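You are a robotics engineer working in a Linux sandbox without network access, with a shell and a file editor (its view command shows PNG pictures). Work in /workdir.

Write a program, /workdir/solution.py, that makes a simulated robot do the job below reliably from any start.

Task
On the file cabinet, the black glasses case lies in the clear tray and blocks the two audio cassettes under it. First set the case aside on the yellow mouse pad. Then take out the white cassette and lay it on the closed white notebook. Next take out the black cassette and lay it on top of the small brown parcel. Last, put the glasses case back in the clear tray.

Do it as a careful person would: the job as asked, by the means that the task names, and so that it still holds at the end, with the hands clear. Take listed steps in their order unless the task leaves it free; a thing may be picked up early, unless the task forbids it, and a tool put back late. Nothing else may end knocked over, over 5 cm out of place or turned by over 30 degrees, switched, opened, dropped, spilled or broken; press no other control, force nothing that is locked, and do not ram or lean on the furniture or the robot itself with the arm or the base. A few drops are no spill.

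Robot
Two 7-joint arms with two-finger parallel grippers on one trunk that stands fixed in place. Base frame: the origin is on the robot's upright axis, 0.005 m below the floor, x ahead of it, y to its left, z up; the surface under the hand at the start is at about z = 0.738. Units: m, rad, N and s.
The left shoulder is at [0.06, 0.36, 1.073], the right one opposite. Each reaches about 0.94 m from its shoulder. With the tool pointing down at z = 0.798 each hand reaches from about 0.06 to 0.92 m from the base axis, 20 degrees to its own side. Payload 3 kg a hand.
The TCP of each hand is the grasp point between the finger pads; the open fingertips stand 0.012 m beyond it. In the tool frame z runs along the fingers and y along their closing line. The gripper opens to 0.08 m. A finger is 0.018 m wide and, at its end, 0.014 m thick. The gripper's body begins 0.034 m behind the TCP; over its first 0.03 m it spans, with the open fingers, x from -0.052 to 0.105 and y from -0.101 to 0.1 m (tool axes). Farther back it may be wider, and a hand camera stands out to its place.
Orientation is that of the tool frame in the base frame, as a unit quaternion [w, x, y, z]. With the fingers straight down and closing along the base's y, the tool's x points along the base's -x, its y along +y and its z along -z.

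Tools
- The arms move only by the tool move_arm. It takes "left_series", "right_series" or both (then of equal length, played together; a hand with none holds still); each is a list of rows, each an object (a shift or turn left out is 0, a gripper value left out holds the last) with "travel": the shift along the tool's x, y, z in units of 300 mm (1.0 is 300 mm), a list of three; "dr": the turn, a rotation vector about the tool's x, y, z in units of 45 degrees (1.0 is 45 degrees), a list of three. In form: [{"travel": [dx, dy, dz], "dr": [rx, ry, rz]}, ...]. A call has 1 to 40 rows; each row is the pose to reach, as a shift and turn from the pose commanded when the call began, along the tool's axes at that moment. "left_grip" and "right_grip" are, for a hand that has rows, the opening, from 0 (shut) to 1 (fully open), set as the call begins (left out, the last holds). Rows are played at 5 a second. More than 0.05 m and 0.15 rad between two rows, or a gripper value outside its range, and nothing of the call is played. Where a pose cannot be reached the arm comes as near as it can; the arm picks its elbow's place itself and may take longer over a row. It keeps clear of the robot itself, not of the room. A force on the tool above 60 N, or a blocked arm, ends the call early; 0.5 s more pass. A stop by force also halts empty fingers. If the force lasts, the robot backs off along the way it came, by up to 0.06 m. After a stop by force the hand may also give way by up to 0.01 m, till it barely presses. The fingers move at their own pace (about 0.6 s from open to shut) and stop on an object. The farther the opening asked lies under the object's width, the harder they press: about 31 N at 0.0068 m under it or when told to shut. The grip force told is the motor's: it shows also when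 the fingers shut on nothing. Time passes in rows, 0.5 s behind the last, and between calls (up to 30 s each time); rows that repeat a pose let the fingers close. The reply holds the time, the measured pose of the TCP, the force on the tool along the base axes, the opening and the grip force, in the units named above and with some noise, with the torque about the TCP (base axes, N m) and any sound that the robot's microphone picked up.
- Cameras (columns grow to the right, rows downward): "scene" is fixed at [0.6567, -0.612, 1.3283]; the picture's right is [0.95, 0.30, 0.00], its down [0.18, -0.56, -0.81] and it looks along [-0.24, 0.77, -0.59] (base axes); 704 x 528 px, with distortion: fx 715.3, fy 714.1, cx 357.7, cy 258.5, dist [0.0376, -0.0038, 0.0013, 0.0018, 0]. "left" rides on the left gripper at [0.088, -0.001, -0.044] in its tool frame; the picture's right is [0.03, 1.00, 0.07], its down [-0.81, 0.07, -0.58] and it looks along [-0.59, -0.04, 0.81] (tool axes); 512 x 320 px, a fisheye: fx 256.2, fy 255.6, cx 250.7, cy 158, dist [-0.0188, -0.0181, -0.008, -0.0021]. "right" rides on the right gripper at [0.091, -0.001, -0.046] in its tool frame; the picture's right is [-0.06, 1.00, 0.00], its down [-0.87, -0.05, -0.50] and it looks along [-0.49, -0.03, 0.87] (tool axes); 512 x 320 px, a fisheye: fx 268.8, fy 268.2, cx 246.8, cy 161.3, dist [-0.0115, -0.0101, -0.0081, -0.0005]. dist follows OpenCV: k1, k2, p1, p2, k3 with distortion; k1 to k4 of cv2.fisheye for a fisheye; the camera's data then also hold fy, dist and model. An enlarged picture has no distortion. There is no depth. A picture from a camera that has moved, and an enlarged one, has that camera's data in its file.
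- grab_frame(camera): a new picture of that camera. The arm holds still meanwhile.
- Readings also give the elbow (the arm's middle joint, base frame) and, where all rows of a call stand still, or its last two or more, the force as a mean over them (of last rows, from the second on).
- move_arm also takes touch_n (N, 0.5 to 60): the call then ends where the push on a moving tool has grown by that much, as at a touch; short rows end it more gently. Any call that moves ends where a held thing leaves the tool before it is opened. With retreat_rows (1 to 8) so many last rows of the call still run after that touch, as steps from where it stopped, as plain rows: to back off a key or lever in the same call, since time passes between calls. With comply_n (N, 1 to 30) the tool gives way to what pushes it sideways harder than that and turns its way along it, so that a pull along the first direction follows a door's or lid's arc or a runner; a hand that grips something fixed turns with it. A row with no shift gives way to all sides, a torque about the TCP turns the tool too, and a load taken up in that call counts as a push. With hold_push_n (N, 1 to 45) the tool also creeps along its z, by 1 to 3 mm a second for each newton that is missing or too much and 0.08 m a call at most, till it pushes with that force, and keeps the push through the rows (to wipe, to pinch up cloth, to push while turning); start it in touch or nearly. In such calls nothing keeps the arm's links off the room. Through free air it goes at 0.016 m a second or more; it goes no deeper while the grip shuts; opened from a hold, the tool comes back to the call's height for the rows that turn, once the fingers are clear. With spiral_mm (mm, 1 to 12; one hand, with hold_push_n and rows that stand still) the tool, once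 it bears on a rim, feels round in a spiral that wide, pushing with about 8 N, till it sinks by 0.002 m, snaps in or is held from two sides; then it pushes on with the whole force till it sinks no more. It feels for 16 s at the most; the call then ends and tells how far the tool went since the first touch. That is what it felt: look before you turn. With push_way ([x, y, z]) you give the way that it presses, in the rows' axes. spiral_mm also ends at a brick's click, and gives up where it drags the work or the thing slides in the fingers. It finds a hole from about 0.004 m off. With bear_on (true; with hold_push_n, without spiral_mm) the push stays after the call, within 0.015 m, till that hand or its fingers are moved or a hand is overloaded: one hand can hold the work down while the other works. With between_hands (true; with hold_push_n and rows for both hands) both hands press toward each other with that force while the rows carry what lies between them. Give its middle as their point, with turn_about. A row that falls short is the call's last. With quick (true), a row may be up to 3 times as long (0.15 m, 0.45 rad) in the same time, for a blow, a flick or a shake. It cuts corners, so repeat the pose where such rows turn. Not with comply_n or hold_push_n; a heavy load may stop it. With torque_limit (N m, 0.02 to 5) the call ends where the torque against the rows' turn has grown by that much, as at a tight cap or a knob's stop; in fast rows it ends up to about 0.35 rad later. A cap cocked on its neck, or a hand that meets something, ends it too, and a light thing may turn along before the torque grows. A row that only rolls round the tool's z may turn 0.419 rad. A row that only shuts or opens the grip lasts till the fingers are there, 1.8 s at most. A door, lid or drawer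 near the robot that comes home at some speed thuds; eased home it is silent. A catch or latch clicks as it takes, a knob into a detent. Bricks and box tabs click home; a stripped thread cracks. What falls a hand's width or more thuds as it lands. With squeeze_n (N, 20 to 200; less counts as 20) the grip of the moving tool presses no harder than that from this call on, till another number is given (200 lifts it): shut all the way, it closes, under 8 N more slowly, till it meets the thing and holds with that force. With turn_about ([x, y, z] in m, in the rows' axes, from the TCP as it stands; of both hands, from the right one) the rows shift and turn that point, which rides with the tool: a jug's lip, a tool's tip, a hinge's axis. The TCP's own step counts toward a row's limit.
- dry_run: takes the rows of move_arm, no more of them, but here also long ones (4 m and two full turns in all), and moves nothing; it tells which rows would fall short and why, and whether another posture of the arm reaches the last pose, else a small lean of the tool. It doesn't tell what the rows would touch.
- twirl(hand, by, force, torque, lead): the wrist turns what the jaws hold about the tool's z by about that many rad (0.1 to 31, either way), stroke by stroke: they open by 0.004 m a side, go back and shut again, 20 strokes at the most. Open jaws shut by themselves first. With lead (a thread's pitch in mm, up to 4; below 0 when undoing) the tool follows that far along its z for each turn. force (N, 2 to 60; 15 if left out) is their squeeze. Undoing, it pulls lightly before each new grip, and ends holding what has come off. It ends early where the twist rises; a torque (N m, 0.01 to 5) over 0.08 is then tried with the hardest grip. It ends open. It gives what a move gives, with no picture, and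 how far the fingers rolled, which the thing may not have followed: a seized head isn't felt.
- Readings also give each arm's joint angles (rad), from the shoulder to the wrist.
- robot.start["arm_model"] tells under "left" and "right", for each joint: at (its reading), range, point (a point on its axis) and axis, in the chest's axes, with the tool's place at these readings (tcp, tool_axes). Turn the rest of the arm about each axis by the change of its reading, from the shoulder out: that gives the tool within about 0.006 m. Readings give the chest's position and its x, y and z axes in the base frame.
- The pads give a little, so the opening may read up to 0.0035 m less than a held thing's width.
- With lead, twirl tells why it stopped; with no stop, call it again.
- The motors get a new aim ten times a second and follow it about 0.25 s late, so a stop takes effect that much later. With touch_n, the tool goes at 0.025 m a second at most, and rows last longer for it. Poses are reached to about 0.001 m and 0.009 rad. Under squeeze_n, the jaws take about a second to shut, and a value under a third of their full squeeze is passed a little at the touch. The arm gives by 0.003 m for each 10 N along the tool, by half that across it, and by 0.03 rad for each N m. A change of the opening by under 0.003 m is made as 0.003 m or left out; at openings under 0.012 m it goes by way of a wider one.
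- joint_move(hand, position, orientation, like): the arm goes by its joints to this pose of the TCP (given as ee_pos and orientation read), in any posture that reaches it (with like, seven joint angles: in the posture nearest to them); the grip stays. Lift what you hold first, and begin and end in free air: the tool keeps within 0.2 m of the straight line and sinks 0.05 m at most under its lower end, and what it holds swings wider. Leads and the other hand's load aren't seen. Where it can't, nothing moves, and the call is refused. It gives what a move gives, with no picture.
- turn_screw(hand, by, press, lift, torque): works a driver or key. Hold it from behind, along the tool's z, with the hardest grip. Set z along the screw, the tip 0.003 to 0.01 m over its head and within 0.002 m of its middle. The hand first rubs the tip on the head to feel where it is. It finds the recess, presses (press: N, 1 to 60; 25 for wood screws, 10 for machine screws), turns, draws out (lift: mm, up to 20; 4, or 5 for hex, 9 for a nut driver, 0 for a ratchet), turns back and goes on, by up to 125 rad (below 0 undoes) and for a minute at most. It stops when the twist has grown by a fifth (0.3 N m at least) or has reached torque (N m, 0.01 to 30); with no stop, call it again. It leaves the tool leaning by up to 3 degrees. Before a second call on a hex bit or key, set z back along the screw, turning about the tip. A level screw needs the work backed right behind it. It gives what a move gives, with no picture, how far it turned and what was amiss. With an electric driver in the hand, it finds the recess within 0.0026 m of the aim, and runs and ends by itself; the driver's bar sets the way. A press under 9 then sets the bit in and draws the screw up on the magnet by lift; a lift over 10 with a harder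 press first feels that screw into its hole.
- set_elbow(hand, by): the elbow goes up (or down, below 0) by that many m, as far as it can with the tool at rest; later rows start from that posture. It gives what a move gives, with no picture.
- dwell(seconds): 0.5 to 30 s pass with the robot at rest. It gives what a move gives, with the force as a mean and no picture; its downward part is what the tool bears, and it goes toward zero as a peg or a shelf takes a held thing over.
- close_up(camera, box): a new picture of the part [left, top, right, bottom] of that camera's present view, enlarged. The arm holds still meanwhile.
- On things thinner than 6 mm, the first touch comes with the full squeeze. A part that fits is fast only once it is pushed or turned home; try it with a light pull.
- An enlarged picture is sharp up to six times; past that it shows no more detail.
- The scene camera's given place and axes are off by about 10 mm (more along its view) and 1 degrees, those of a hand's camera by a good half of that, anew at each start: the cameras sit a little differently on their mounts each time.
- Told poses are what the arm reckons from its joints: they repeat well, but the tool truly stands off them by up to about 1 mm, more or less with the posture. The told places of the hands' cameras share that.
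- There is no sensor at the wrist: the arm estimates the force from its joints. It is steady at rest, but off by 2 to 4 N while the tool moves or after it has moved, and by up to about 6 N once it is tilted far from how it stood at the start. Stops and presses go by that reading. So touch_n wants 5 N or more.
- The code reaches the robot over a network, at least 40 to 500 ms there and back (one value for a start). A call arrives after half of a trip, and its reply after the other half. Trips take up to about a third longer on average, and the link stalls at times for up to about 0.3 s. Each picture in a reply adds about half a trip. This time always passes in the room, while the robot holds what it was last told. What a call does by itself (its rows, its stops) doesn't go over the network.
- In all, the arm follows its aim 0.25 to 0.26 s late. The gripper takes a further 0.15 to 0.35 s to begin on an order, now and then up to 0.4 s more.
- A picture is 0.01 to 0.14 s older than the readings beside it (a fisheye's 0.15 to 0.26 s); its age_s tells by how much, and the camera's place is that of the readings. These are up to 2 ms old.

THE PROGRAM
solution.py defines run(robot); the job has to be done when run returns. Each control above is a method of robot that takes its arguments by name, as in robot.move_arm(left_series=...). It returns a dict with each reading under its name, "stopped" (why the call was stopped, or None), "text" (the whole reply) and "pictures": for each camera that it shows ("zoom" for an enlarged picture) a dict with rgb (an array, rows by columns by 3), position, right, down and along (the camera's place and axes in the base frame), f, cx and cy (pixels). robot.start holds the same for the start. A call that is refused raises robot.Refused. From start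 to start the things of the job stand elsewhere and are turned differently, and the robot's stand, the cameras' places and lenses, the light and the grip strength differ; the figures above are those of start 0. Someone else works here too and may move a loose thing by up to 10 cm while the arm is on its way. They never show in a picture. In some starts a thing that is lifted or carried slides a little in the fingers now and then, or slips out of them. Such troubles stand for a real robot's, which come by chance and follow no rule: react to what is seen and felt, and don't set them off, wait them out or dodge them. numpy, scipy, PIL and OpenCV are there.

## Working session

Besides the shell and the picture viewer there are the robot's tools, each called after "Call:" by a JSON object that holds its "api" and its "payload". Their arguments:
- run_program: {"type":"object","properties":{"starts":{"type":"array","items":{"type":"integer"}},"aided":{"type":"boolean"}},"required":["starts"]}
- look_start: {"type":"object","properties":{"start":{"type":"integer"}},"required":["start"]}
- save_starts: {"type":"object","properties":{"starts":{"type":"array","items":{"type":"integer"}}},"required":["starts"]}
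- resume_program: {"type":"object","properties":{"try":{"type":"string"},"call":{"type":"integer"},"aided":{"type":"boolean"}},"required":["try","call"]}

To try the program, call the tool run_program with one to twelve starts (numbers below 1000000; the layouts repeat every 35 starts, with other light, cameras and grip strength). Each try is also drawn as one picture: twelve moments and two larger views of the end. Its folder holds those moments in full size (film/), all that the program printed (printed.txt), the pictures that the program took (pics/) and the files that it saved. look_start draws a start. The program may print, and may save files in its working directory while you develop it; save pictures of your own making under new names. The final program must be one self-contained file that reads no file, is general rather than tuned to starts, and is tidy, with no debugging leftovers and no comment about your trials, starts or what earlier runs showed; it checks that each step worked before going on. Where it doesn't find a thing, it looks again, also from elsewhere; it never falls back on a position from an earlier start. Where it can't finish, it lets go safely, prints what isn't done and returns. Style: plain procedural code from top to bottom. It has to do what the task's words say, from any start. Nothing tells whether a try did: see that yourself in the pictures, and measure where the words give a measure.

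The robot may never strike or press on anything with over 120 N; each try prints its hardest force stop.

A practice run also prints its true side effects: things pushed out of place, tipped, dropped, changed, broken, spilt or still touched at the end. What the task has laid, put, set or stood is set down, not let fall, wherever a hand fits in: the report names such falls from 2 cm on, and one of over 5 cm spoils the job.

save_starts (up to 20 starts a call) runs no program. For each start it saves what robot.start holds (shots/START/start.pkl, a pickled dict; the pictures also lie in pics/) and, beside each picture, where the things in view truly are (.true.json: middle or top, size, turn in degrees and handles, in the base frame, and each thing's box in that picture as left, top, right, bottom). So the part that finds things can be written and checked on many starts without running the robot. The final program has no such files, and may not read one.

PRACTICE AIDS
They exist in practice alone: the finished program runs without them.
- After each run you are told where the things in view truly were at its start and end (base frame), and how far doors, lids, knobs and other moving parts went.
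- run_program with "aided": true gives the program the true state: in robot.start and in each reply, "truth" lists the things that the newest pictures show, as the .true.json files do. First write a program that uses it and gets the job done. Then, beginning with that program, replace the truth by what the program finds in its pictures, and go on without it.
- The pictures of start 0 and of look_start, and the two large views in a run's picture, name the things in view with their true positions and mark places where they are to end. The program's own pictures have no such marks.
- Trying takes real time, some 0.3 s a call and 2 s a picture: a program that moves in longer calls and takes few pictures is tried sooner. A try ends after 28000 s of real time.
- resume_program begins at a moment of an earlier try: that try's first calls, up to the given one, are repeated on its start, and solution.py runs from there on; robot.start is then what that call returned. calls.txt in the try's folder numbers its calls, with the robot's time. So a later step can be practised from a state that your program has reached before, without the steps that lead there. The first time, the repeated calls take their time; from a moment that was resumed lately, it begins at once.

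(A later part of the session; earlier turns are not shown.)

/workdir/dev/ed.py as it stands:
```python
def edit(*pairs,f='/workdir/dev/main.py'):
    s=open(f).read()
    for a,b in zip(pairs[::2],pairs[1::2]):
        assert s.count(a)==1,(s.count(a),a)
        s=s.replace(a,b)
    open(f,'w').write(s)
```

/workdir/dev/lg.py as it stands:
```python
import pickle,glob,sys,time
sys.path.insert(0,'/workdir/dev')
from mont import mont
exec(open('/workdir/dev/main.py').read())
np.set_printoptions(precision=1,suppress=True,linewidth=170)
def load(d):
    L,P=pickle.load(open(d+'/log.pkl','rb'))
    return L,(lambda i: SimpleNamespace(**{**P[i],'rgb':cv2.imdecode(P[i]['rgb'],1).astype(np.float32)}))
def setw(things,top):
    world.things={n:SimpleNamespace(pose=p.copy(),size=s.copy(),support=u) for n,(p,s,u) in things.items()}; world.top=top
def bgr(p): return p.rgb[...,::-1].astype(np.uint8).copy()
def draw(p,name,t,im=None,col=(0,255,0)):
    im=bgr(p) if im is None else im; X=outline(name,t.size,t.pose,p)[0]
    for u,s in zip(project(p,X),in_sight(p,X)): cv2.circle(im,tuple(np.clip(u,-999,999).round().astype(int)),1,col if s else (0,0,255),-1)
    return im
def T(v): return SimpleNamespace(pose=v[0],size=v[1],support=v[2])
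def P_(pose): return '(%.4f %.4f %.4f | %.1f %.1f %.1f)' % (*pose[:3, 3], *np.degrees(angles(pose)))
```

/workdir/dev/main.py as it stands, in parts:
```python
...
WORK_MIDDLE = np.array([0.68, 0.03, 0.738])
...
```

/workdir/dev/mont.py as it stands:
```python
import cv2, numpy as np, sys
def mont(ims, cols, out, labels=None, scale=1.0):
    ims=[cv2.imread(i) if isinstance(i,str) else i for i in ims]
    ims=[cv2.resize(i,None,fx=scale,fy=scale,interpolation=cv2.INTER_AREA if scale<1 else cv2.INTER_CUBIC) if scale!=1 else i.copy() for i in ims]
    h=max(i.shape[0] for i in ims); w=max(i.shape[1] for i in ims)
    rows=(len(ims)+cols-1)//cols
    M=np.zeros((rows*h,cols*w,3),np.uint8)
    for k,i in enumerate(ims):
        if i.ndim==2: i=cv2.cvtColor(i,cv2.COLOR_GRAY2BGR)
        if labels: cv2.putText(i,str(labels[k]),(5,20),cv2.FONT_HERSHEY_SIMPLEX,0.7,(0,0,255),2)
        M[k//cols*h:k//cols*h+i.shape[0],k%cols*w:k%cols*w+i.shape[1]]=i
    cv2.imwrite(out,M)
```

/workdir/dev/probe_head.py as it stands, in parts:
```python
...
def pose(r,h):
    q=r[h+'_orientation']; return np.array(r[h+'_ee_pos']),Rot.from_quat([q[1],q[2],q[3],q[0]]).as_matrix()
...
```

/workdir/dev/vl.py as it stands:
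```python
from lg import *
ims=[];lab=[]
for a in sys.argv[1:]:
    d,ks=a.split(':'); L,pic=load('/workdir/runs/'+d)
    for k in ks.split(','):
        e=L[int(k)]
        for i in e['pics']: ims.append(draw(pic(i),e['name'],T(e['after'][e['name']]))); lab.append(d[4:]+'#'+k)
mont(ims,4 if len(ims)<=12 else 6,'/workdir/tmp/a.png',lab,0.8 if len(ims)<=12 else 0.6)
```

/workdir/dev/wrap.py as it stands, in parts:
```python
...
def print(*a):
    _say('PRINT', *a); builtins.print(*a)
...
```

View /workdir/tmp/a.png

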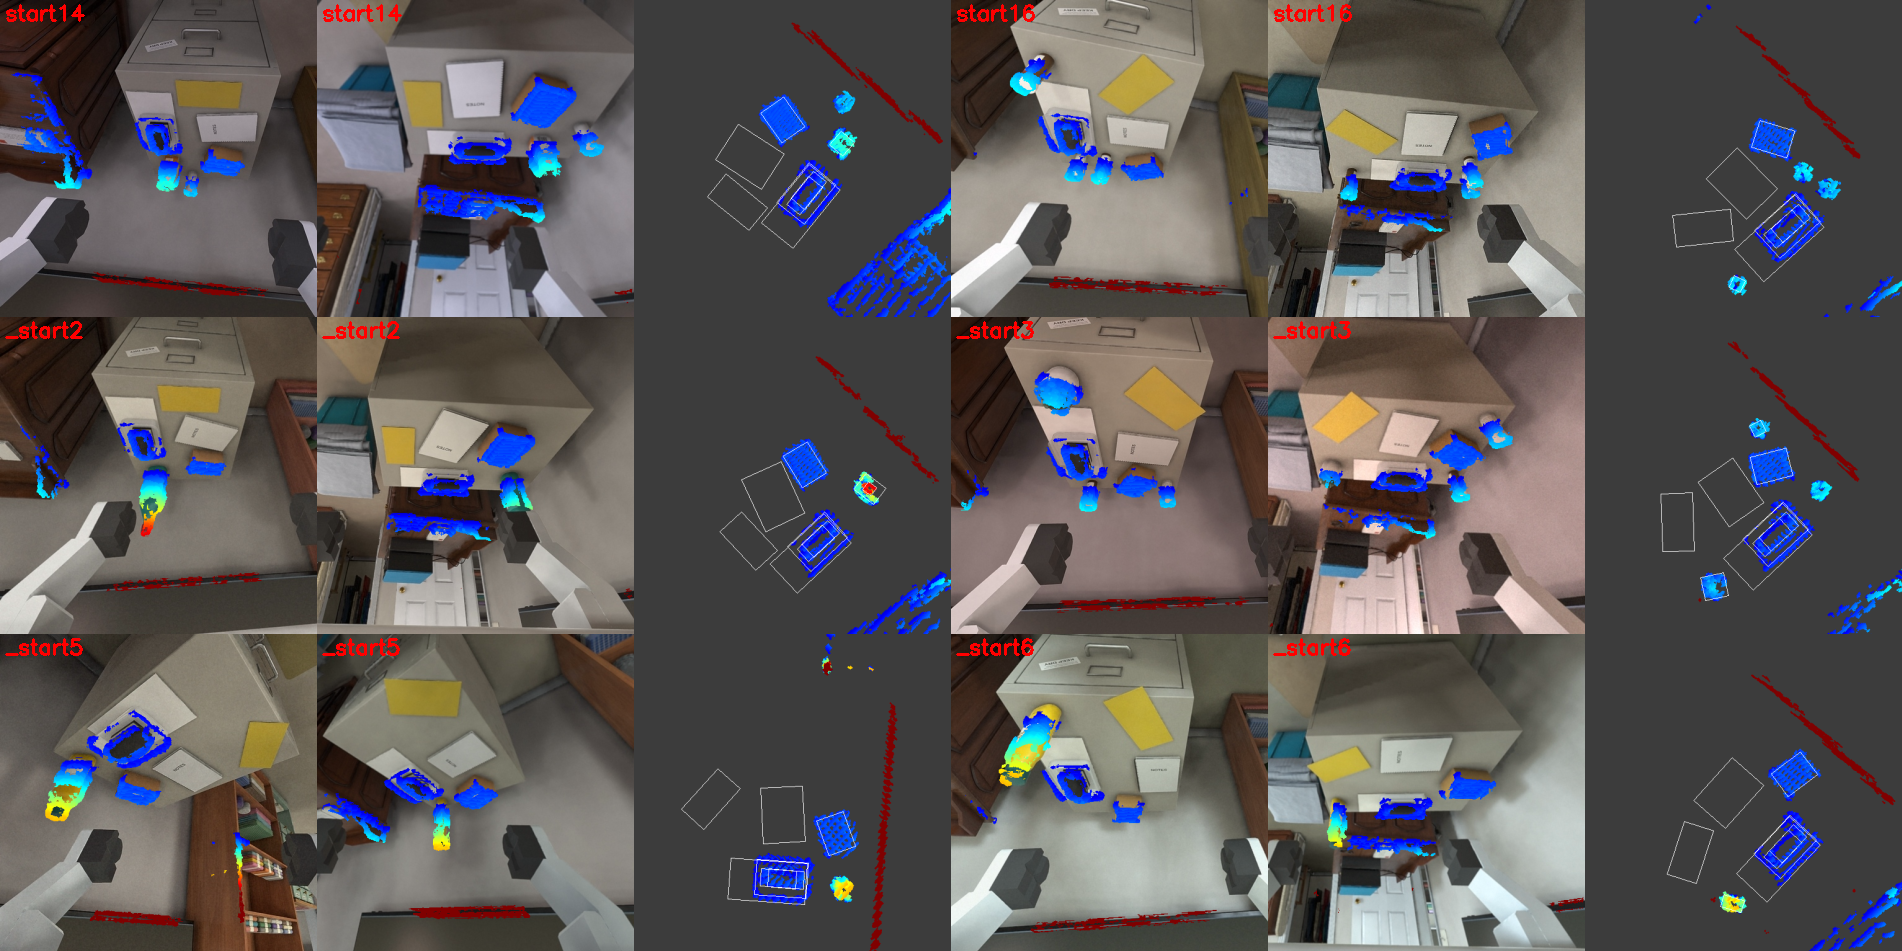

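```bash
cd /workdir/dev; cat > cl.py <<'E'
from lg import *
from scipy.sparse.csgraph import connected_components
np.set_printoptions(precision=2)
out=[]
for d in sorted(glob.glob('/workdir/runs/'+sys.argv[1])):
    L,pic=load(d)
    for k,e in enumerate(L):
        if e['kind']!='survey': continue
        p=pic(e['pics'][0]); X=e['points']; A=(np.linalg.norm(X-p.pose[:3,3],axis=1)/p.focal)**2*1e4
        V=np.round(X/0.02).astype(int); V-=V.min(0); G=np.zeros(V.max(0)+1,bool); G[tuple(V.T)]=1; lab=ndimage.label(G,np.ones((3,3,3)))[0][tuple(V.T)]
        for l in np.unique(lab):
            Y=X[lab==l]
            if np.linalg.norm(Y.mean(0)[:2]-WORK_MIDDLE[:2])<0.4: out.append((A[lab==l].sum(),len(Y),d[-7:],k,Y.mean(0),Y[:,2].min()-e['top'],Y[:,2].max()-e['top']))
out.sort(key=lambda o:o[0]); print(len(out))
for o in out[:45]: print('%.1f %d %s %d %s %.2f %.2f'%o)
E
python cl.py '010_*'
```

```text
282
0.1 2 start16 29 [0.72 0.08 0.76] 0.03 0.03
0.1 2 _start3 29 [0.63 0.07 0.76] 0.03 0.03
0.5 8 _start2 28 [0.73 0.04 0.76] 0.03 0.03
0.5 14 start16 45 [0.68 0.05 0.76] 0.03 0.03
0.5 18 _start5 28 [ 0.66 -0.23  0.78] 0.04 0.04
0.7 22 start14 39 [0.6  0.13 0.75] 0.03 0.03
0.9 22 start14 28 [ 0.68 -0.02  0.76] 0.03 0.04
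1.0 22 _start2 28 [ 0.59 -0.03  0.76] 0.03 0.03
1.0 20 start14 29 [ 0.7  -0.06  0.76] 0.03 0.04
1.1 21 _start3 9 [ 0.56 -0.3   1.2 ] 0.47 0.47
1.2 28 start14 18 [ 0.67 -0.02  0.76] 0.03 0.04
1.3 26 start14 39 [ 0.7  -0.07  0.76] 0.03 0.04
1.4 28 _start6 1 [ 0.61 -0.25  1.1 ] 0.36 0.37
1.5 29 _start6 9 [ 0.61 -0.24  1.1 ] 0.36 0.37
1.5 39 _start3 0 [ 0.71 -0.09  0.77] 0.03 0.04
1.6 38 start16 29 [0.72 0.   0.76] 0.03 0.03
1.8 47 _start3 18 [ 0.72 -0.09  0.76] 0.03 0.04
1.9 39 start16 44 [0.74 0.01 0.76] 0.03 0.03
2.1 56 _start2 29 [ 0.51 -0.05  0.76] 0.03 0.04
2.4 47 start16 44 [0.71 0.08 0.76] 0.03 0.03
2.5 54 _start3 29 [0.69 0.08 0.76] 0.03 0.03
3.7 73 _start5 45 [0.69 0.04 0.77] 0.03 0.03
4.0 88 _start3 45 [0.69 0.09 0.76] 0.03 0.03
4.6 73 _start3 29 [ 0.78 -0.04  0.76] 0.03 0.04
5.1 93 start16 29 [ 0.82 -0.07  0.77] 0.03 0.04
5.4 129 start16 45 [0.73 0.03 0.76] 0.03 0.03
6.8 241 _start5 29 [0.48 0.16 0.77] 0.03 0.04
7.1 182 _start3 28 [ 0.76 -0.14  0.77] 0.03 0.05
8.1 184 start14 29 [0.71 0.04 0.76] 0.03 0.05
8.1 266 start14 29 [0.57 0.15 0.75] 0.03 0.03
8.4 166 _start2 29 [ 0.59 -0.15  0.76] 0.03 0.03
8.5 208 _start2 46 [0.66 0.06 0.76] 0.03 0.04
9.3 243 _start2 18 [ 0.52 -0.04  0.76] 0.03 0.04
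9.7 159 _start3 29 [1.   0.25 1.13] 0.39 0.41
10.1 255 _start2 18 [ 0.6  -0.13  0.76] 0.03 0.04
10.4 225 _start5 44 [0.68 0.07 0.77] 0.03 0.03
10.7 247 _start3 28 [0.66 0.09 0.76] 0.03 0.04
10.9 277 _start2 45 [ 0.53 -0.05  0.76] 0.03 0.04
11.7 203 _start2 28 [ 0.81 -0.17  0.77] 0.03 0.05
12.7 322 _start2 45 [ 0.6  -0.13  0.76] 0.03 0.05
12.9 234 _start5 45 [ 0.59 -0.14  0.78] 0.03 0.05
13.1 286 _start5 28 [0.68 0.06 0.77] 0.03 0.03
13.8 283 start16 28 [0.71 0.04 0.76] 0.03 0.03
15.0 260 _start2 45 [0.65 0.06 0.76] 0.03 0.03
16.2 343 start14 28 [0.56 0.15 0.75] 0.03 0.03
```

```bash
cd /workdir/dev; python vl.py 010_start16:25,35,51 010_start2:34,52 010_start14:25; sed -n '/PLAN#22/,/PLAN#32/p' ../runs/010_start16/trace.txt | cut -c1-130
```

```text
 178.4 PLAN#22 white notebook right call 114 (0.0100 -0.0000 0.0110 | 180.0 -17.2 0.0) cost 0.31 0.18 room 0.014 0.032 finger 0.01
 189.8   see#23 white 0.99 (0.8682 -0.1035 0.7597 | -138.1 -0.2 0.0) L 0.100  ERR [1 0 0] yaw -0 tilt 0
 194.1   feel [ 0.3 -0.4  0. ] 
 196.7   feel [ 0.4 -0.2  0.3] 
 198.5   grip 0.0628 of 0.0640 force 65.6 call 123
 198.5   carry height 0.069
 203.1   see#24 notebook 0.91 (0.7036 0.0465 0.7413 | -44.8 0.0 0.0) L 0.202  ERR [-1 -3 -1] yaw 0 tilt 0
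 203.1   aim#25 0.71 (0.0071 0.0003 0.0012 | 0.0 -9.4 -1.6) w 0.0628 ERR [7 0 4] yaw 0 tilt 11
 209.7   feel [-0.3  0.3 14.1]  the force on th
 214.6   see#26 white 0.99 (0.7038 0.0461 0.7530 | 134.7 -0.0 0.4) L 0.100  ERR [0 1 0] yaw -0 tilt 0
 214.6   see#27 notebook 0.99 (0.7037 0.0463 0.7413 | -44.9 0.0 0.0) L 0.202  ERR [-1 -4 -1] yaw 0 tilt 0
 241.6   see#30 black 1.00 (0.8683 -0.1025 0.7493 | -138.2 -0.2 -0.1) L 0.100  ERR [ 0 -1  0] yaw -0 tilt 0
 241.6   see#31 parcel 0.97 (0.8185 0.2058 0.7650 | -16.6 0.0 0.0) L 0.129  ERR [ 1  0 -1] yaw 0 tilt 0
 241.6 PLAN#32 black white right call 158 (0.0200 -0.0000 0.0110 | 180.0 -17.2 0.0) cost 0.27 0.19 room 0.012 0.034 finger 0.0060 
```

View /workdir/tmp/a.png

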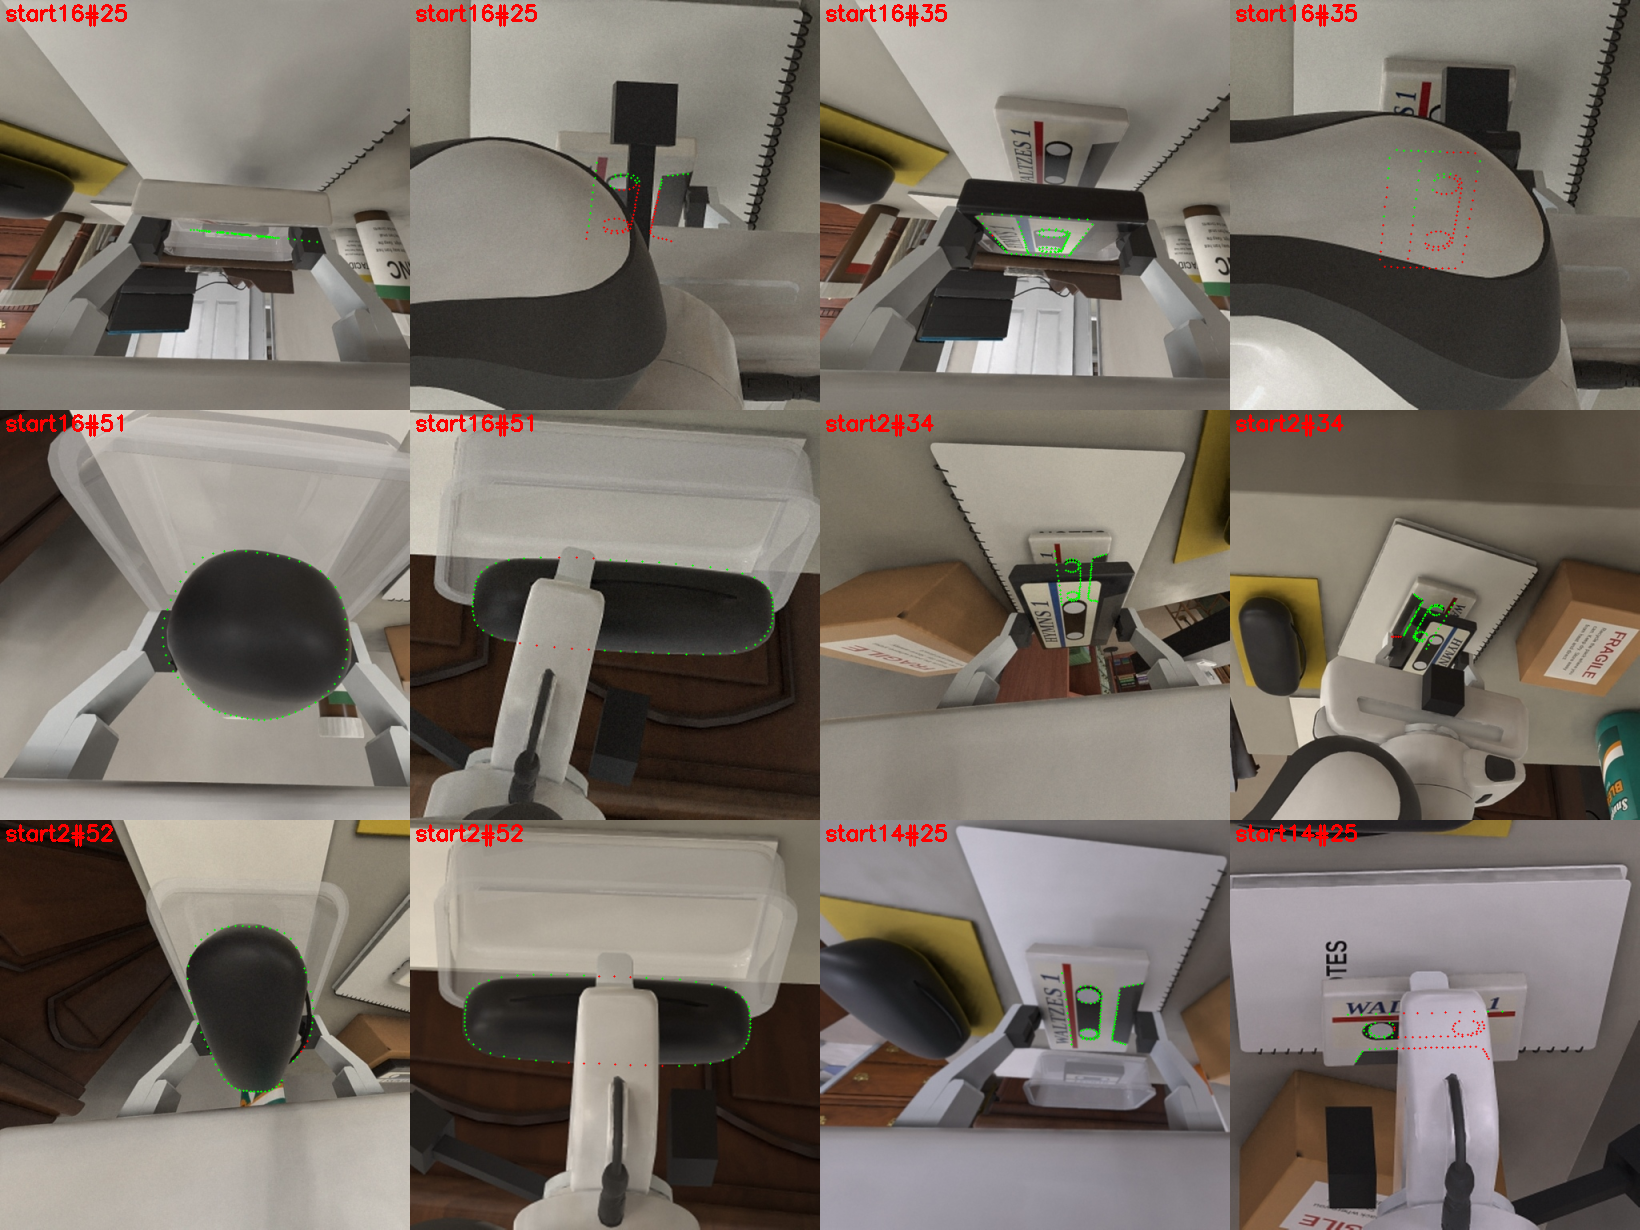

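```bash
cd /workdir/dev; grep -n -B6 -A14 STOP ../runs/009_start1/trace.txt | cut -c1-140 | head -40; grep -n -i "left the tool" -r ../runs/*/calls.txt ../runs/*/printed.txt | cut -c1-260 | head
```

```text
23- 177.5 PLAN#22 white notebook left call 117 (0.0000 0.0000 0.0095 | 180.0 0.0 0.0) cost 0.13 0.02 room 0.024 0.028 finger 0.0100 0.1s
24- 187.8   see#23 white 1.00 (0.7472 0.1091 0.7521 | -130.2 -0.2 0.1) L 0.100  ERR [ 0 -1  0] yaw -0 tilt 0
25- 192.2   feel [-0.   0.2  0. ]  [0.7, -0.3, -0.4]
26- 194.2   feel [0.3 0.1 0.3]  [0.6, -0.1, 0.0]
27- 196.1   grip 0.0630 of 0.0640 force 34.8 call 126
28- 196.1   carry height 0.069
29: 196.1   STOP call 127 stopped in row 15 (left hand): the held thing left the tool; the commanded pose is now the measured one ['stopped 
30- 200.2 PRINT Trying the white cassette again: stopped in row 15 (left hand): the held thing left the tool; the commanded pose is now the 
31- 205.2   see#24 white 0.99 (0.5849 0.2219 0.7456 | 159.4 0.0 0.2) L 0.100 MOVED 0.061 ERR [0 0 0] yaw 0 tilt 0
32- 205.2   see#25 notebook 0.97 (0.5467 0.2493 0.7336 | -36.8 0.0 0.0) L 0.205  ERR [ 0 -4  0] yaw 0 tilt 0
33- 205.2 PLAN#26 white notebook left call 135 (0.0000 0.0000 0.0095 | 180.0 0.0 0.0) cost 0.00 0.02 room 0.034 0.028 finger 0.0035 0.2s
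34- 209.8   see#27 white 1.00 (0.5849 0.2219 0.7460 | 159.4 -0.0 0.2) L 0.100  ERR [0 0 0] yaw 0 tilt 0
35- 214.0   feel [0.1 0.1 0.1]  [0.8, -1.8, 0.9]
36- 216.2   feel [ 0. -1. -0.]  [0.7, -1.1, 0.5]
37- 218.1   grip 0.0630 of 0.0640 force 35.1 call 144
38- 220.4   see#28 notebook 0.98 (0.5472 0.2486 0.7336 | -37.0 0.0 0.0) L 0.205  ERR [ 1 -4  0] yaw -0 tilt 0
39- 220.4   aim#29 0.99 (0.0001 0.0011 0.0005 | 0.0 -0.1 -0.0) w 0.0630 ERR [0 0 0] yaw 0 tilt 0
40- 227.0   feel [-0.  -0.4 12.9] stopped in row 14 (left hand): the force [-1.3, 1.1, 5.8]
41- 231.6   see#30 white 0.99 (0.5473 0.2483 0.7460 | 142.8 0.1 0.3) L 0.100  ERR [1 0 0] yaw -0 tilt 0
42- 231.6   see#31 notebook 0.97 (0.5468 0.2492 0.7336 | -36.9 0.0 0.0) L 0.205  ERR [ 0 -4  0] yaw 0 tilt 0
43- 258.1   see#34 black 0.99 (0.7474 0.1091 0.7410 | -130.3 -0.3 0.0) L 0.100  ERR [ 0 -1  0] yaw -0 tilt 0
../runs/006_start16/printed.txt:12:   LOST? 108.7 stopped in row 6 (right hand): the held thing left the tool; the commanded pose is now the measured one 0.0 ['stopped in row 6 (right hand): the held thing left the tool; the commanded pose is now the measured 
../runs/006_start19/printed.txt:11:   LOST? 104.8 stopped in row 5 (right hand): the held thing left the tool; the commanded pose is now the measured one 0.0 ['stopped in row 5 (right hand): the held thing left the tool; the commanded pose is now the measured 
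../runs/006_start5/printed.txt:19:   LOST? 141.4 stopped in row 18 (right hand): the held thing left the tool; the commanded pose is now the measured one 0.0518 ['stopped in row 18 (right hand): the held thing left the tool; the commanded pose is now the measu
../runs/009_start1/printed.txt:1:Trying the white cassette again: stopped in row 15 (left hand): the held thing left the tool; the commanded pose is now the measured one
```

```bash
cd /workdir/dev; python - <<'E'
from ed import edit
edit('''    patch = np.pi * (0.015 * main.focal / np.linalg.norm(points - eye, axis=1)) ** 2
    return points[cKDTree(points).query_ball_point(points, 0.015, return_length=True) > 0.15 * patch]
''','''    for radius, area in ((0.015, 1e-4), (0.05, 4e-4)):  # stray matches have little surface round them
        neighbours = cKDTree(points).query_ball_point(points, radius, return_length=True)
        points = points[neighbours * (np.linalg.norm(points - eye, axis=1) / main.focal) ** 2 > area]
    return points
''')
E
cat > sum.sh <<'E'
#!/bin/bash
# usage: sum.sh 011
for d in /workdir/runs/$1_*; do echo "== ${d##*/} plans $(grep -c PLAN $d/trace.txt)"; grep -E "STOP|PRINT [^D]|FAILED|MOVED|tight|NONE|Error" $d/trace.txt | grep -v "see#3 " | cut -c1-135; done
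E
chmod +x sum.sh; cat main.py wrap.py > ../solution.py
```

```text
(no output)
```

Call:
{"api": "run_program", "payload": {"starts": [6,35,39,42,43,44,45,46,47,48,50,54], "aided": true}}

```text
start 6: the program ran to its end; ended at 456 s after 267 calls; force stops 0; side effects: none; picture: runs/011_start6/film.png
truly, at the start (base frame, m): glasses case middle [0.861, -0.055, 0.787], turned -133.0 degrees; mouse pad middle [0.524, -0.075, 0.739], turned 72.0 degrees; audio cassette middle [0.861, -0.055, 0.762], turned -133.0 degrees; notebook middle [0.661, 0.136, 0.744], turned 138.0 degrees; audio cassette middle [0.861, -0.055, 0.751], turned -133.0 degrees; small parcel middle [0.893, 0.202, 0.768], turned -143.0 degrees; clear tray middle [0.861, -0.056, 0.761], turned -43.0 degrees; junior shampoo bottle flip lid middle [0.674, -0.257, 0.938], turned to -0.0 degrees (shut 0.0, open 150.0); junior shampoo bottle middle [0.674, -0.257, 0.835], turned -18.0 degrees; writing pad middle [0.836, -0.1, 0.74], turned -43.0 degrees
truly, at the end (base frame, m): glasses case middle [0.864, -0.062, 0.765], turned -138.0 degrees; mouse pad middle [0.524, -0.075, 0.739], turned 72.0 degrees; audio cassette middle [0.659, 0.138, 0.756], turned -132.0 degrees; notebook middle [0.661, 0.136, 0.744], turned 138.0 degrees; audio cassette middle [0.894, 0.199, 0.803], turned 172.0 degrees; small parcel middle [0.893, 0.2, 0.768], turned -143.0 degrees; clear tray middle [0.859, -0.058, 0.761], turned -44.0 degrees; fabric bundle middle [0.363, 0.698, 1.161], turned -45.0 degrees; fabric bundle middle [0.362, 0.7, 1.141], turned -42.0 degrees; fabric bundle middle [0.362, 0.7, 1.121], turned -43.0 degrees; junior shampoo bottle flip lid middle [0.674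, -0.257, 0.938], turned to -0.0 degrees (shut 0.0, open 150.0)
truly, parts that move: junior shampoo bottle flip lid turns from 0 (shut) to 150 (open) degrees: -0 at the start, -0 to -0 on the way, -0 at the end
Done: the cassettes lie on the notebook and the parcel, and the glasses case is back in the tray.

start 35: the program ran to its end; ended at 374 s after 262 calls; force stops 0; side effects: none; picture: runs/011_start35/film.png
truly, at the start (base frame, m): glasses case middle [0.698, -0.035, 0.787], turned -133.0 degrees; mouse pad middle [0.451, -0.049, 0.74], turned -43.0 degrees; audio cassette middle [0.698, -0.035, 0.763], turned -133.0 degrees; notebook middle [0.522, 0.121, 0.745], turned -124.0 degrees; audio cassette middle [0.698, -0.035, 0.752], turned -133.0 degrees; small parcel middle [0.638, 0.243, 0.768], turned -50.0 degrees; clear tray middle [0.698, -0.036, 0.762], turned -43.0 degrees; writing pad middle [0.673, -0.08, 0.74], turned -43.0 degrees; supplement bottle middle [0.752, 0.328, 0.791], turned -123.0 degrees; supplement bottle middle [0.86, 0.217, 0.791], turned 170.0 degrees
truly, at the end (base frame, m): glasses case middle [0.7, -0.039, 0.765], turned -134.0 degrees; mouse pad middle [0.451, -0.049, 0.74], turned -43.0 degrees; audio cassette middle [0.522, 0.119, 0.757], turned 146.0 degrees; notebook middle [0.522, 0.121, 0.745], turned -124.0 degrees; audio cassette middle [0.639, 0.242, 0.804], turned 145.0 degrees; small parcel middle [0.638, 0.243, 0.768], turned -50.0 degrees; clear tray middle [0.698, -0.036, 0.762], turned -43.0 degrees
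Trying the black cassette again: stopped in row 17 (left hand): the held thing left the tool; the commanded pose is now the measured one
Done: the cassettes lie on the notebook and the parcel, and the glasses case is back in the tray.

start 39: the program ran to its end; ended at 443 s after 239 calls; force stops 0; side effects: none; picture: runs/011_start39/film.png
truly, at the start (base frame, m): glasses case middle [0.745, -0.167, 0.774], turned -138.0 degrees; mouse pad middle [0.498, -0.159, 0.725], turned -48.0 degrees; audio cassette middle [0.745, -0.167, 0.748], turned -138.0 degrees; notebook middle [0.572, -0.005, 0.729], turned -150.0 degrees; audio cassette middle [0.745, -0.167, 0.737], turned -138.0 degrees; small parcel middle [0.7, 0.118, 0.753], turned -59.0 degrees; clear tray middle [0.746, -0.166, 0.748], turned -48.0 degrees; writing pad middle [0.717, -0.21, 0.725], turned -48.0 degrees; supplement bottle middle [0.93, 0.028, 0.776], turned -139.0 degrees
truly, at the end (base frame, m): glasses case middle [0.751, -0.173, 0.752], turned -139.0 degrees; mouse pad middle [0.498, -0.159, 0.725], turned -48.0 degrees; audio cassette middle [0.57, -0.008, 0.741], turned -60.0 degrees; notebook middle [0.572, -0.005, 0.729], turned -150.0 degrees; audio cassette middle [0.701, 0.118, 0.789], turned -149.0 degrees; small parcel middle [0.7, 0.118, 0.753], turned -59.0 degrees; clear tray middle [0.746, -0.166, 0.748], turned -48.0 degrees; fabric bundle middle [0.369, 0.675, 1.146], turned -50.0 degrees; fabric bundle middle [0.369, 0.677, 1.126], turned -47.0 degrees; fabric bundle middle [0.369, 0.677, 1.106], turned -49.0 degrees
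Done: the cassettes lie on the notebook and the parcel, and the glasses case is back in the tray.

start 42: the program ran to its end; ended at 380 s after 298 calls; force stops 0; side effects: audio cassette was let fall 4 cm into its place; picture: runs/011_start42/film.png
truly, at the start (base frame, m): glasses case middle [0.754, -0.06, 0.777], turned -131.0 degrees; mouse pad middle [0.508, -0.086, 0.731], turned -41.0 degrees; audio cassette middle [0.755, -0.06, 0.753], turned -131.0 degrees; notebook middle [0.556, 0.066, 0.736], turned -135.0 degrees; audio cassette middle [0.755, -0.06, 0.742], turned -131.0 degrees; small parcel middle [0.659, 0.201, 0.759], turned -60.0 degrees; clear tray middle [0.753, -0.064, 0.752], turned -41.0 degrees; supplement bottle middle [0.701, 0.359, 0.782], turned 174.0 degrees; writing pad middle [0.732, -0.107, 0.731], turned -41.0 degrees
truly, at the end (base frame, m): glasses case middle [0.504, -0.089, 0.751], turned 140.0 degrees; mouse pad middle [0.508, -0.086, 0.731], turned -41.0 degrees; audio cassette middle [0.753, -0.055, 0.753], turned -128.0 degrees; notebook middle [0.556, 0.066, 0.736], turned -135.0 degrees; audio cassette middle [0.766, -0.056, 0.742], turned -126.0 degrees; small parcel middle [0.659, 0.201, 0.759], turned -60.0 degrees; clear tray middle [0.775, -0.068, 0.752], turned -37.0 degrees; fabric bundle middle [0.268, 0.723, 1.152], turned -43.0 degrees; fabric bundle middle [0.268, 0.725, 1.132], turned -39.0 degrees; fabric bundle middle [0.267, 0.725, 1.112], turned -41.0 degrees
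Trying the white cassette again: stopped in row 6 (right hand): the held thing left the tool; the commanded pose is now the measured one
Trying the white cassette again: the fingers did not get round the white cassette
Trying the white cassette again: the fingers did not get round the white cassette
Trying the white cassette again: the fingers did not get round the white cassette
Trying the white cassette again: the fingers did not get round the white cassette
Trying the white cassette again: the fingers did not get round the white cassette
Trying the white cassette again: the fingers did not get round the white cassette
Trying the white cassette again: the fingers did not get round the white cassette
Trying the white cassette again: the fingers did not get round the white cassette
Trying the white cassette again: the fingers did not get round the white cassette
Trying the white cassette again: the fingers did not get round the white cassette
Trying the white cassette again: the fingers did not get round the white cassette
Stopped: the white cassette could not be brought to the notebook.
Not done: white cassette to the notebook; black cassette to the parcel; glasses case to the tray

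start 43: the program ran to its end; ended at 427 s after 303 calls; force stops 0; side effects: none; picture: runs/011_start43/film.png
truly, at the start (base frame, m): glasses case middle [0.772, -0.089, 0.776], turned -135.0 degrees; mouse pad middle [0.524, -0.098, 0.729], turned -45.0 degrees; audio cassette middle [0.772, -0.089, 0.751], turned -135.0 degrees; notebook middle [0.603, 0.046, 0.733], turned -132.0 degrees; audio cassette middle [0.772, -0.089, 0.74], turned -135.0 degrees; small parcel middle [0.715, 0.182, 0.757], turned -33.0 degrees; clear tray middle [0.771, -0.09, 0.751], turned -45.0 degrees; writing pad middle [0.746, -0.134, 0.729], turned -45.0 degrees
truly, at the end (base frame, m): glasses case middle [0.774, -0.098, 0.754], turned -134.0 degrees; mouse pad middle [0.524, -0.098, 0.729], turned -45.0 degrees; audio cassette middle [0.601, 0.042, 0.745], turned 137.0 degrees; notebook middle [0.603, 0.046, 0.733], turned -132.0 degrees; audio cassette middle [0.715, 0.181, 0.793], turned 147.0 degrees; small parcel middle [0.715, 0.182, 0.757], turned -33.0 degrees; clear tray middle [0.771, -0.09, 0.751], turned -45.0 degrees; fabric bundle middle [0.342, 0.726, 1.15], turned -47.0 degrees; fabric bundle middle [0.342, 0.728, 1.13], turned -43.0 degrees; fabric bundle middle [0.341, 0.728, 1.11], turned -45.0 degrees
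Trying the black cassette again: the black cassette does not come down on the white cassette
Done: the cassettes lie on the notebook and the parcel, and the glasses case is back in the tray.

start 44: the program ran to its end; ended at 811 s after 421 calls; force stops 0; side effects: none; picture: runs/011_start44/film.png
truly, at the start (base frame, m): glasses case middle [0.755, -0.026, 0.778], turned -137.0 degrees; mouse pad middle [0.507, -0.024, 0.729], turned -47.0 degrees; audio cassette middle [0.755, -0.026, 0.753], turned -137.0 degrees; notebook middle [0.576, 0.127, 0.734], turned -125.0 degrees; audio cassette middle [0.755, -0.026, 0.742], turned -137.0 degrees; small parcel middle [0.799, 0.196, 0.758], turned 0.0 degrees; clear tray middle [0.756, -0.025, 0.752], turned -47.0 degrees; supplement bottle middle [0.633, 0.305, 0.781], turned 92.0 degrees; supplement bottle middle [0.713, 0.373, 0.775], turned 110.0 degrees; writing pad middle [0.727, -0.07, 0.73], turned -47.0 degrees
truly, at the end (base frame, m): glasses case middle [0.513, -0.021, 0.751], turned 130.0 degrees; mouse pad middle [0.507, -0.024, 0.729], turned -47.0 degrees; audio cassette middle [0.573, 0.126, 0.746], turned 145.0 degrees; notebook middle [0.576, 0.127, 0.734], turned -125.0 degrees; audio cassette middle [0.8, 0.195, 0.793], turned 180.0 degrees; small parcel middle [0.8, 0.196, 0.758], turned 0.0 degrees; clear tray middle [0.756, -0.025, 0.752], turned -47.0 degrees; fabric bundle middle [0.313, 0.763, 1.151], turned -49.0 degrees; fabric bundle middle [0.313, 0.765, 1.131], turned -46.0 degrees; fabric bundle middle [0.312, 0.765, 1.111], turned -47.0 degrees
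Trying the glasses case again: the fingers did not get round the glasses case
Trying the glasses case again: the right arm fell short
Trying the glasses case again: the right arm fell short
Trying the glasses case again: the right arm fell short
Trying the glasses case again: the right arm fell short
Trying the glasses case again: the right arm fell short
Trying the glasses case again: the right arm fell short
Trying the glasses case again: the right arm fell short
Trying the glasses case again: the right arm fell short
Trying the glasses case again: the right arm fell short
Trying the glasses case again: the right arm fell short
Trying the glasses case again: the right arm fell short
Stopped: the glasses case could not be brought to the tray.
Not done: glasses case to the tray

start 45: the program ran to its end; ended at 404 s after 268 calls; force stops 0; side effects: none; picture: runs/011_start45/film.png
truly, at the start (base frame, m): glasses case middle [0.816, -0.184, 0.781], turned -140.0 degrees; mouse pad middle [0.569, -0.167, 0.733], turned -50.0 degrees; audio cassette middle [0.816, -0.184, 0.756], turned -140.0 degrees; notebook middle [0.65, -0.028, 0.738], turned -143.0 degrees; audio cassette middle [0.816, -0.184, 0.745], turned -140.0 degrees; small parcel middle [0.788, 0.101, 0.762], turned -60.0 degrees; clear tray middle [0.815, -0.184, 0.756], turned -50.0 degrees; writing pad middle [0.785, -0.225, 0.734], turned -50.0 degrees; supplement bottle middle [0.94, 0.16, 0.779], turned 106.0 degrees
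truly, at the end (base frame, m): glasses case middle [0.817, -0.189, 0.759], turned -140.0 degrees; mouse pad middle [0.569, -0.167, 0.733], turned -50.0 degrees; audio cassette middle [0.647, -0.03, 0.75], turned 126.0 degrees; notebook middle [0.65, -0.028, 0.738], turned -143.0 degrees; audio cassette middle [0.786, 0.1, 0.797], turned 120.0 degrees; small parcel middle [0.788, 0.101, 0.762], turned -60.0 degrees; clear tray middle [0.816, -0.184, 0.756], turned -50.0 degrees
Done: the cassettes lie on the notebook and the parcel, and the glasses case is back in the tray.

start 46: the program ran to its end; ended at 415 s after 287 calls; force stops 0; side effects: none; picture: runs/011_start46/film.png
truly, at the start (base frame, m): glasses case middle [0.762, -0.078, 0.786], turned -129.0 degrees; mouse pad middle [0.516, -0.112, 0.739], turned -39.0 degrees; audio cassette middle [0.762, -0.078, 0.761], turned -129.0 degrees; notebook middle [0.623, 0.012, 0.743], turned 148.0 degrees; audio cassette middle [0.762, -0.078, 0.75], turned -129.0 degrees; small parcel middle [0.63, 0.252, 0.767], turned 44.0 degrees; clear tray middle [0.761, -0.08, 0.761], turned -39.0 degrees; supplement bottle middle [0.768, 0.183, 0.784], turned 98.0 degrees; writing pad middle [0.741, -0.126, 0.739], turned -39.0 degrees; supplement bottle middle [0.847, 0.303, 0.79], turned -84.0 degrees
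truly, at the end (base frame, m): glasses case middle [0.759, -0.084, 0.764], turned -130.0 degrees; mouse pad middle [0.516, -0.112, 0.739], turned -39.0 degrees; audio cassette middle [0.62, 0.014, 0.755], turned -122.0 degrees; notebook middle [0.623, 0.012, 0.743], turned 148.0 degrees; audio cassette middle [0.63, 0.251, 0.803], turned -136.0 degrees; small parcel middle [0.63, 0.252, 0.767], turned 44.0 degrees; clear tray middle [0.761, -0.08, 0.761], turned -39.0 degrees; fabric bundle middle [0.268, 0.711, 1.16], turned -41.0 degrees; fabric bundle middle [0.267, 0.713, 1.14], turned -37.0 degrees; fabric bundle middle [0.267, 0.713, 1.12], turned -39.0 degrees
Trying the glasses case again: the right arm fell short
Done: the cassettes lie on the notebook and the parcel, and the glasses case is back in the tray.

start 47: the program ran to its end; ended at 355 s after 263 calls; force stops 0; side effects: none; picture: runs/011_start47/film.png
truly, at the start (base frame, m): glasses case middle [0.788, -0.056, 0.783], turned -130.0 degrees; mouse pad middle [0.542, -0.086, 0.737], turned -40.0 degrees; audio cassette middle [0.788, -0.056, 0.759], turned -130.0 degrees; notebook middle [0.604, 0.083, 0.742], turned -121.0 degrees; audio cassette middle [0.788, -0.056, 0.748], turned -130.0 degrees; small parcel middle [0.702, 0.216, 0.765], turned -41.0 degrees; clear tray middle [0.786, -0.059, 0.758], turned -40.0 degrees; writing pad middle [0.766, -0.103, 0.737], turned -40.0 degrees
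truly, at the end (base frame, m): glasses case middle [0.536, -0.09, 0.757], turned 140.0 degrees; mouse pad middle [0.542, -0.086, 0.737], turned -40.0 degrees; audio cassette middle [0.601, 0.082, 0.753], turned 149.0 degrees; notebook middle [0.604, 0.083, 0.742], turned -121.0 degrees; audio cassette middle [0.79, -0.06, 0.748], turned -130.0 degrees; small parcel middle [0.702, 0.216, 0.765], turned -41.0 degrees; clear tray middle [0.789, -0.063, 0.758], turned -41.0 degrees; fabric bundle middle [0.287, 0.718, 1.158], turned -41.0 degrees; fabric bundle middle [0.287, 0.72, 1.138], turned -38.0 degrees; fabric bundle middle [0.286, 0.72, 1.118], turned -40.0 degrees
Trying the black cassette again: the right arm fell short
Trying the black cassette again: the right arm fell short
Trying the black cassette again: the right arm fell short
Trying the black cassette again: the right arm fell short
Trying the black cassette again: the right arm fell short
Trying the black cassette again: the right arm fell short
Trying the black cassette again: the right arm fell short
Trying the black cassette again: the right arm fell short
Trying the black cassette again: the right arm fell short
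Trying the black cassette again: the right arm fell short
Trying the black cassette again: the right arm fell short
Trying the black cassette again: the right arm fell short
Stopped: the black cassette could not be brought to the parcel.
Not done: black cassette to the parcel; glasses case to the tray

start 48: the program ran to its end; ended at 522 s after 303 calls; force stops 0; side effects: none; picture: runs/011_start48/film.png
truly, at the start (base frame, m): glasses case middle [0.795, -0.114, 0.785], turned -137.0 degrees; mouse pad middle [0.547, -0.113, 0.737], turned -47.0 degrees; audio cassette middle [0.795, -0.114, 0.76], turned -137.0 degrees; notebook middle [0.633, 0.041, 0.742], turned -150.0 degrees; audio cassette middle [0.795, -0.114, 0.749], turned -137.0 degrees; small parcel middle [0.742, 0.177, 0.766], turned -47.0 degrees; clear tray middle [0.795, -0.114, 0.759], turned -47.0 degrees; writing pad middle [0.767, -0.158, 0.738], turned -47.0 degrees
truly, at the end (base frame, m): glasses case middle [0.791, -0.124, 0.763], turned -138.0 degrees; mouse pad middle [0.547, -0.113, 0.737], turned -47.0 degrees; audio cassette middle [0.631, 0.04, 0.754], turned -60.0 degrees; notebook middle [0.634, 0.041, 0.742], turned -150.0 degrees; audio cassette middle [0.743, 0.177, 0.801], turned -46.0 degrees; small parcel middle [0.743, 0.177, 0.766], turned -47.0 degrees; clear tray middle [0.796, -0.114, 0.759], turned -47.0 degrees; fabric bundle middle [0.397, 0.72, 1.139], turned -45.0 degrees; fabric bundle middle [0.397, 0.72, 1.119], turned -47.0 degrees
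Trying the white cassette again: stopped in row 15 (right hand): the held thing left the tool; the commanded pose is now the measured one
Trying the white cassette again: the fingers did not get round the white cassette
Done: the cassettes lie on the notebook and the parcel, and the glasses case is back in the tray.

start 50: the program ran to its end; ended at 748 s after 425 calls; force stops 0; side effects: none; picture: runs/011_start50/film.png
truly, at the start (base frame, m): glasses case middle [0.752, -0.175, 0.787], turned -140.0 degrees; mouse pad middle [0.505, -0.163, 0.74], turned -50.0 degrees; audio cassette middle [0.752, -0.175, 0.763], turned -140.0 degrees; notebook middle [0.593, -0.014, 0.745], turned -134.0 degrees; audio cassette middle [0.752, -0.175, 0.752], turned -140.0 degrees; small parcel middle [0.72, 0.112, 0.768], turned -52.0 degrees; clear tray middle [0.751, -0.177, 0.762], turned -50.0 degrees; writing pad middle [0.723, -0.218, 0.74], turned -50.0 degrees; paperback middle [0.935, 0.058, 0.822], turned -91.0 degrees
truly, at the end (base frame, m): glasses case middle [0.499, -0.162, 0.761], turned 131.0 degrees; mouse pad middle [0.505, -0.163, 0.74], turned -50.0 degrees; audio cassette middle [0.59, -0.014, 0.757], turned 136.0 degrees; notebook middle [0.592, -0.013, 0.745], turned -134.0 degrees; audio cassette middle [0.735, -0.036, 0.752], turned -136.0 degrees; small parcel middle [0.72, 0.112, 0.768], turned -52.0 degrees; clear tray middle [0.754, -0.183, 0.762], turned -62.0 degrees; fabric bundle middle [0.393, 0.674, 1.161], turned -51.0 degrees; fabric bundle middle [0.393, 0.676, 1.141], turned -48.0 degrees; fabric bundle middle [0.393, 0.676, 1.121], turned -50.0 degrees
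Trying the black cassette again: the right arm fell short
Trying the black cassette again: the right arm fell short
Trying the black cassette again: the right arm fell short
Trying the black cassette again: the right arm fell short
Trying the black cassette again: the right arm fell short
Trying the black cassette again: the right arm fell short
Trying the black cassette again: the right arm fell short
Trying the black cassette again: the right arm fell short
Trying the black cassette again: the right arm fell short
Trying the black cassette again: the right arm fell short
Trying the black cassette again: the right arm fell short
Trying the black cassette again: the fingers did not get round the black cassette
Stopped: the black cassette could not be brought to the parcel.
Not done: black cassette to the parcel; glasses case to the tray

start 54: the program ran to its end; ended at 383 s after 242 calls; force stops 0; side effects: none; picture: runs/011_start54/film.png
truly, at the start (base frame, m): glasses case middle [0.703, -0.094, 0.791], turned -139.0 degrees; mouse pad middle [0.442, -0.076, 0.744], turned 150.0 degrees; audio cassette middle [0.703, -0.094, 0.767], turned -139.0 degrees; notebook middle [0.578, 0.102, 0.749], turned 112.0 degrees; audio cassette middle [0.703, -0.094, 0.756], turned -139.0 degrees; small parcel middle [0.805, 0.248, 0.772], turned 124.0 degrees; clear tray middle [0.702, -0.095, 0.766], turned -49.0 degrees; writing pad middle [0.674, -0.137, 0.744], turned -49.0 degrees
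truly, at the end (base frame, m): glasses case middle [0.705, -0.101, 0.769], turned -139.0 degrees; mouse pad middle [0.442, -0.076, 0.744], turned 150.0 degrees; audio cassette middle [0.575, 0.104, 0.76], turned -158.0 degrees; notebook middle [0.578, 0.102, 0.749], turned 112.0 degrees; audio cassette middle [0.806, 0.248, 0.808], turned 124.0 degrees; small parcel middle [0.805, 0.248, 0.772], turned 124.0 degrees; clear tray middle [0.702, -0.095, 0.766], turned -49.0 degrees; fabric bundle middle [0.365, 0.717, 1.165], turned -51.0 degrees; fabric bundle middle [0.365, 0.719, 1.145], turned -47.0 degrees; fabric bundle middle [0.364, 0.719, 1.125], turned -49.0 degrees
Done: the cassettes lie on the notebook and the parcel, and the glasses case is back in the tray.
```

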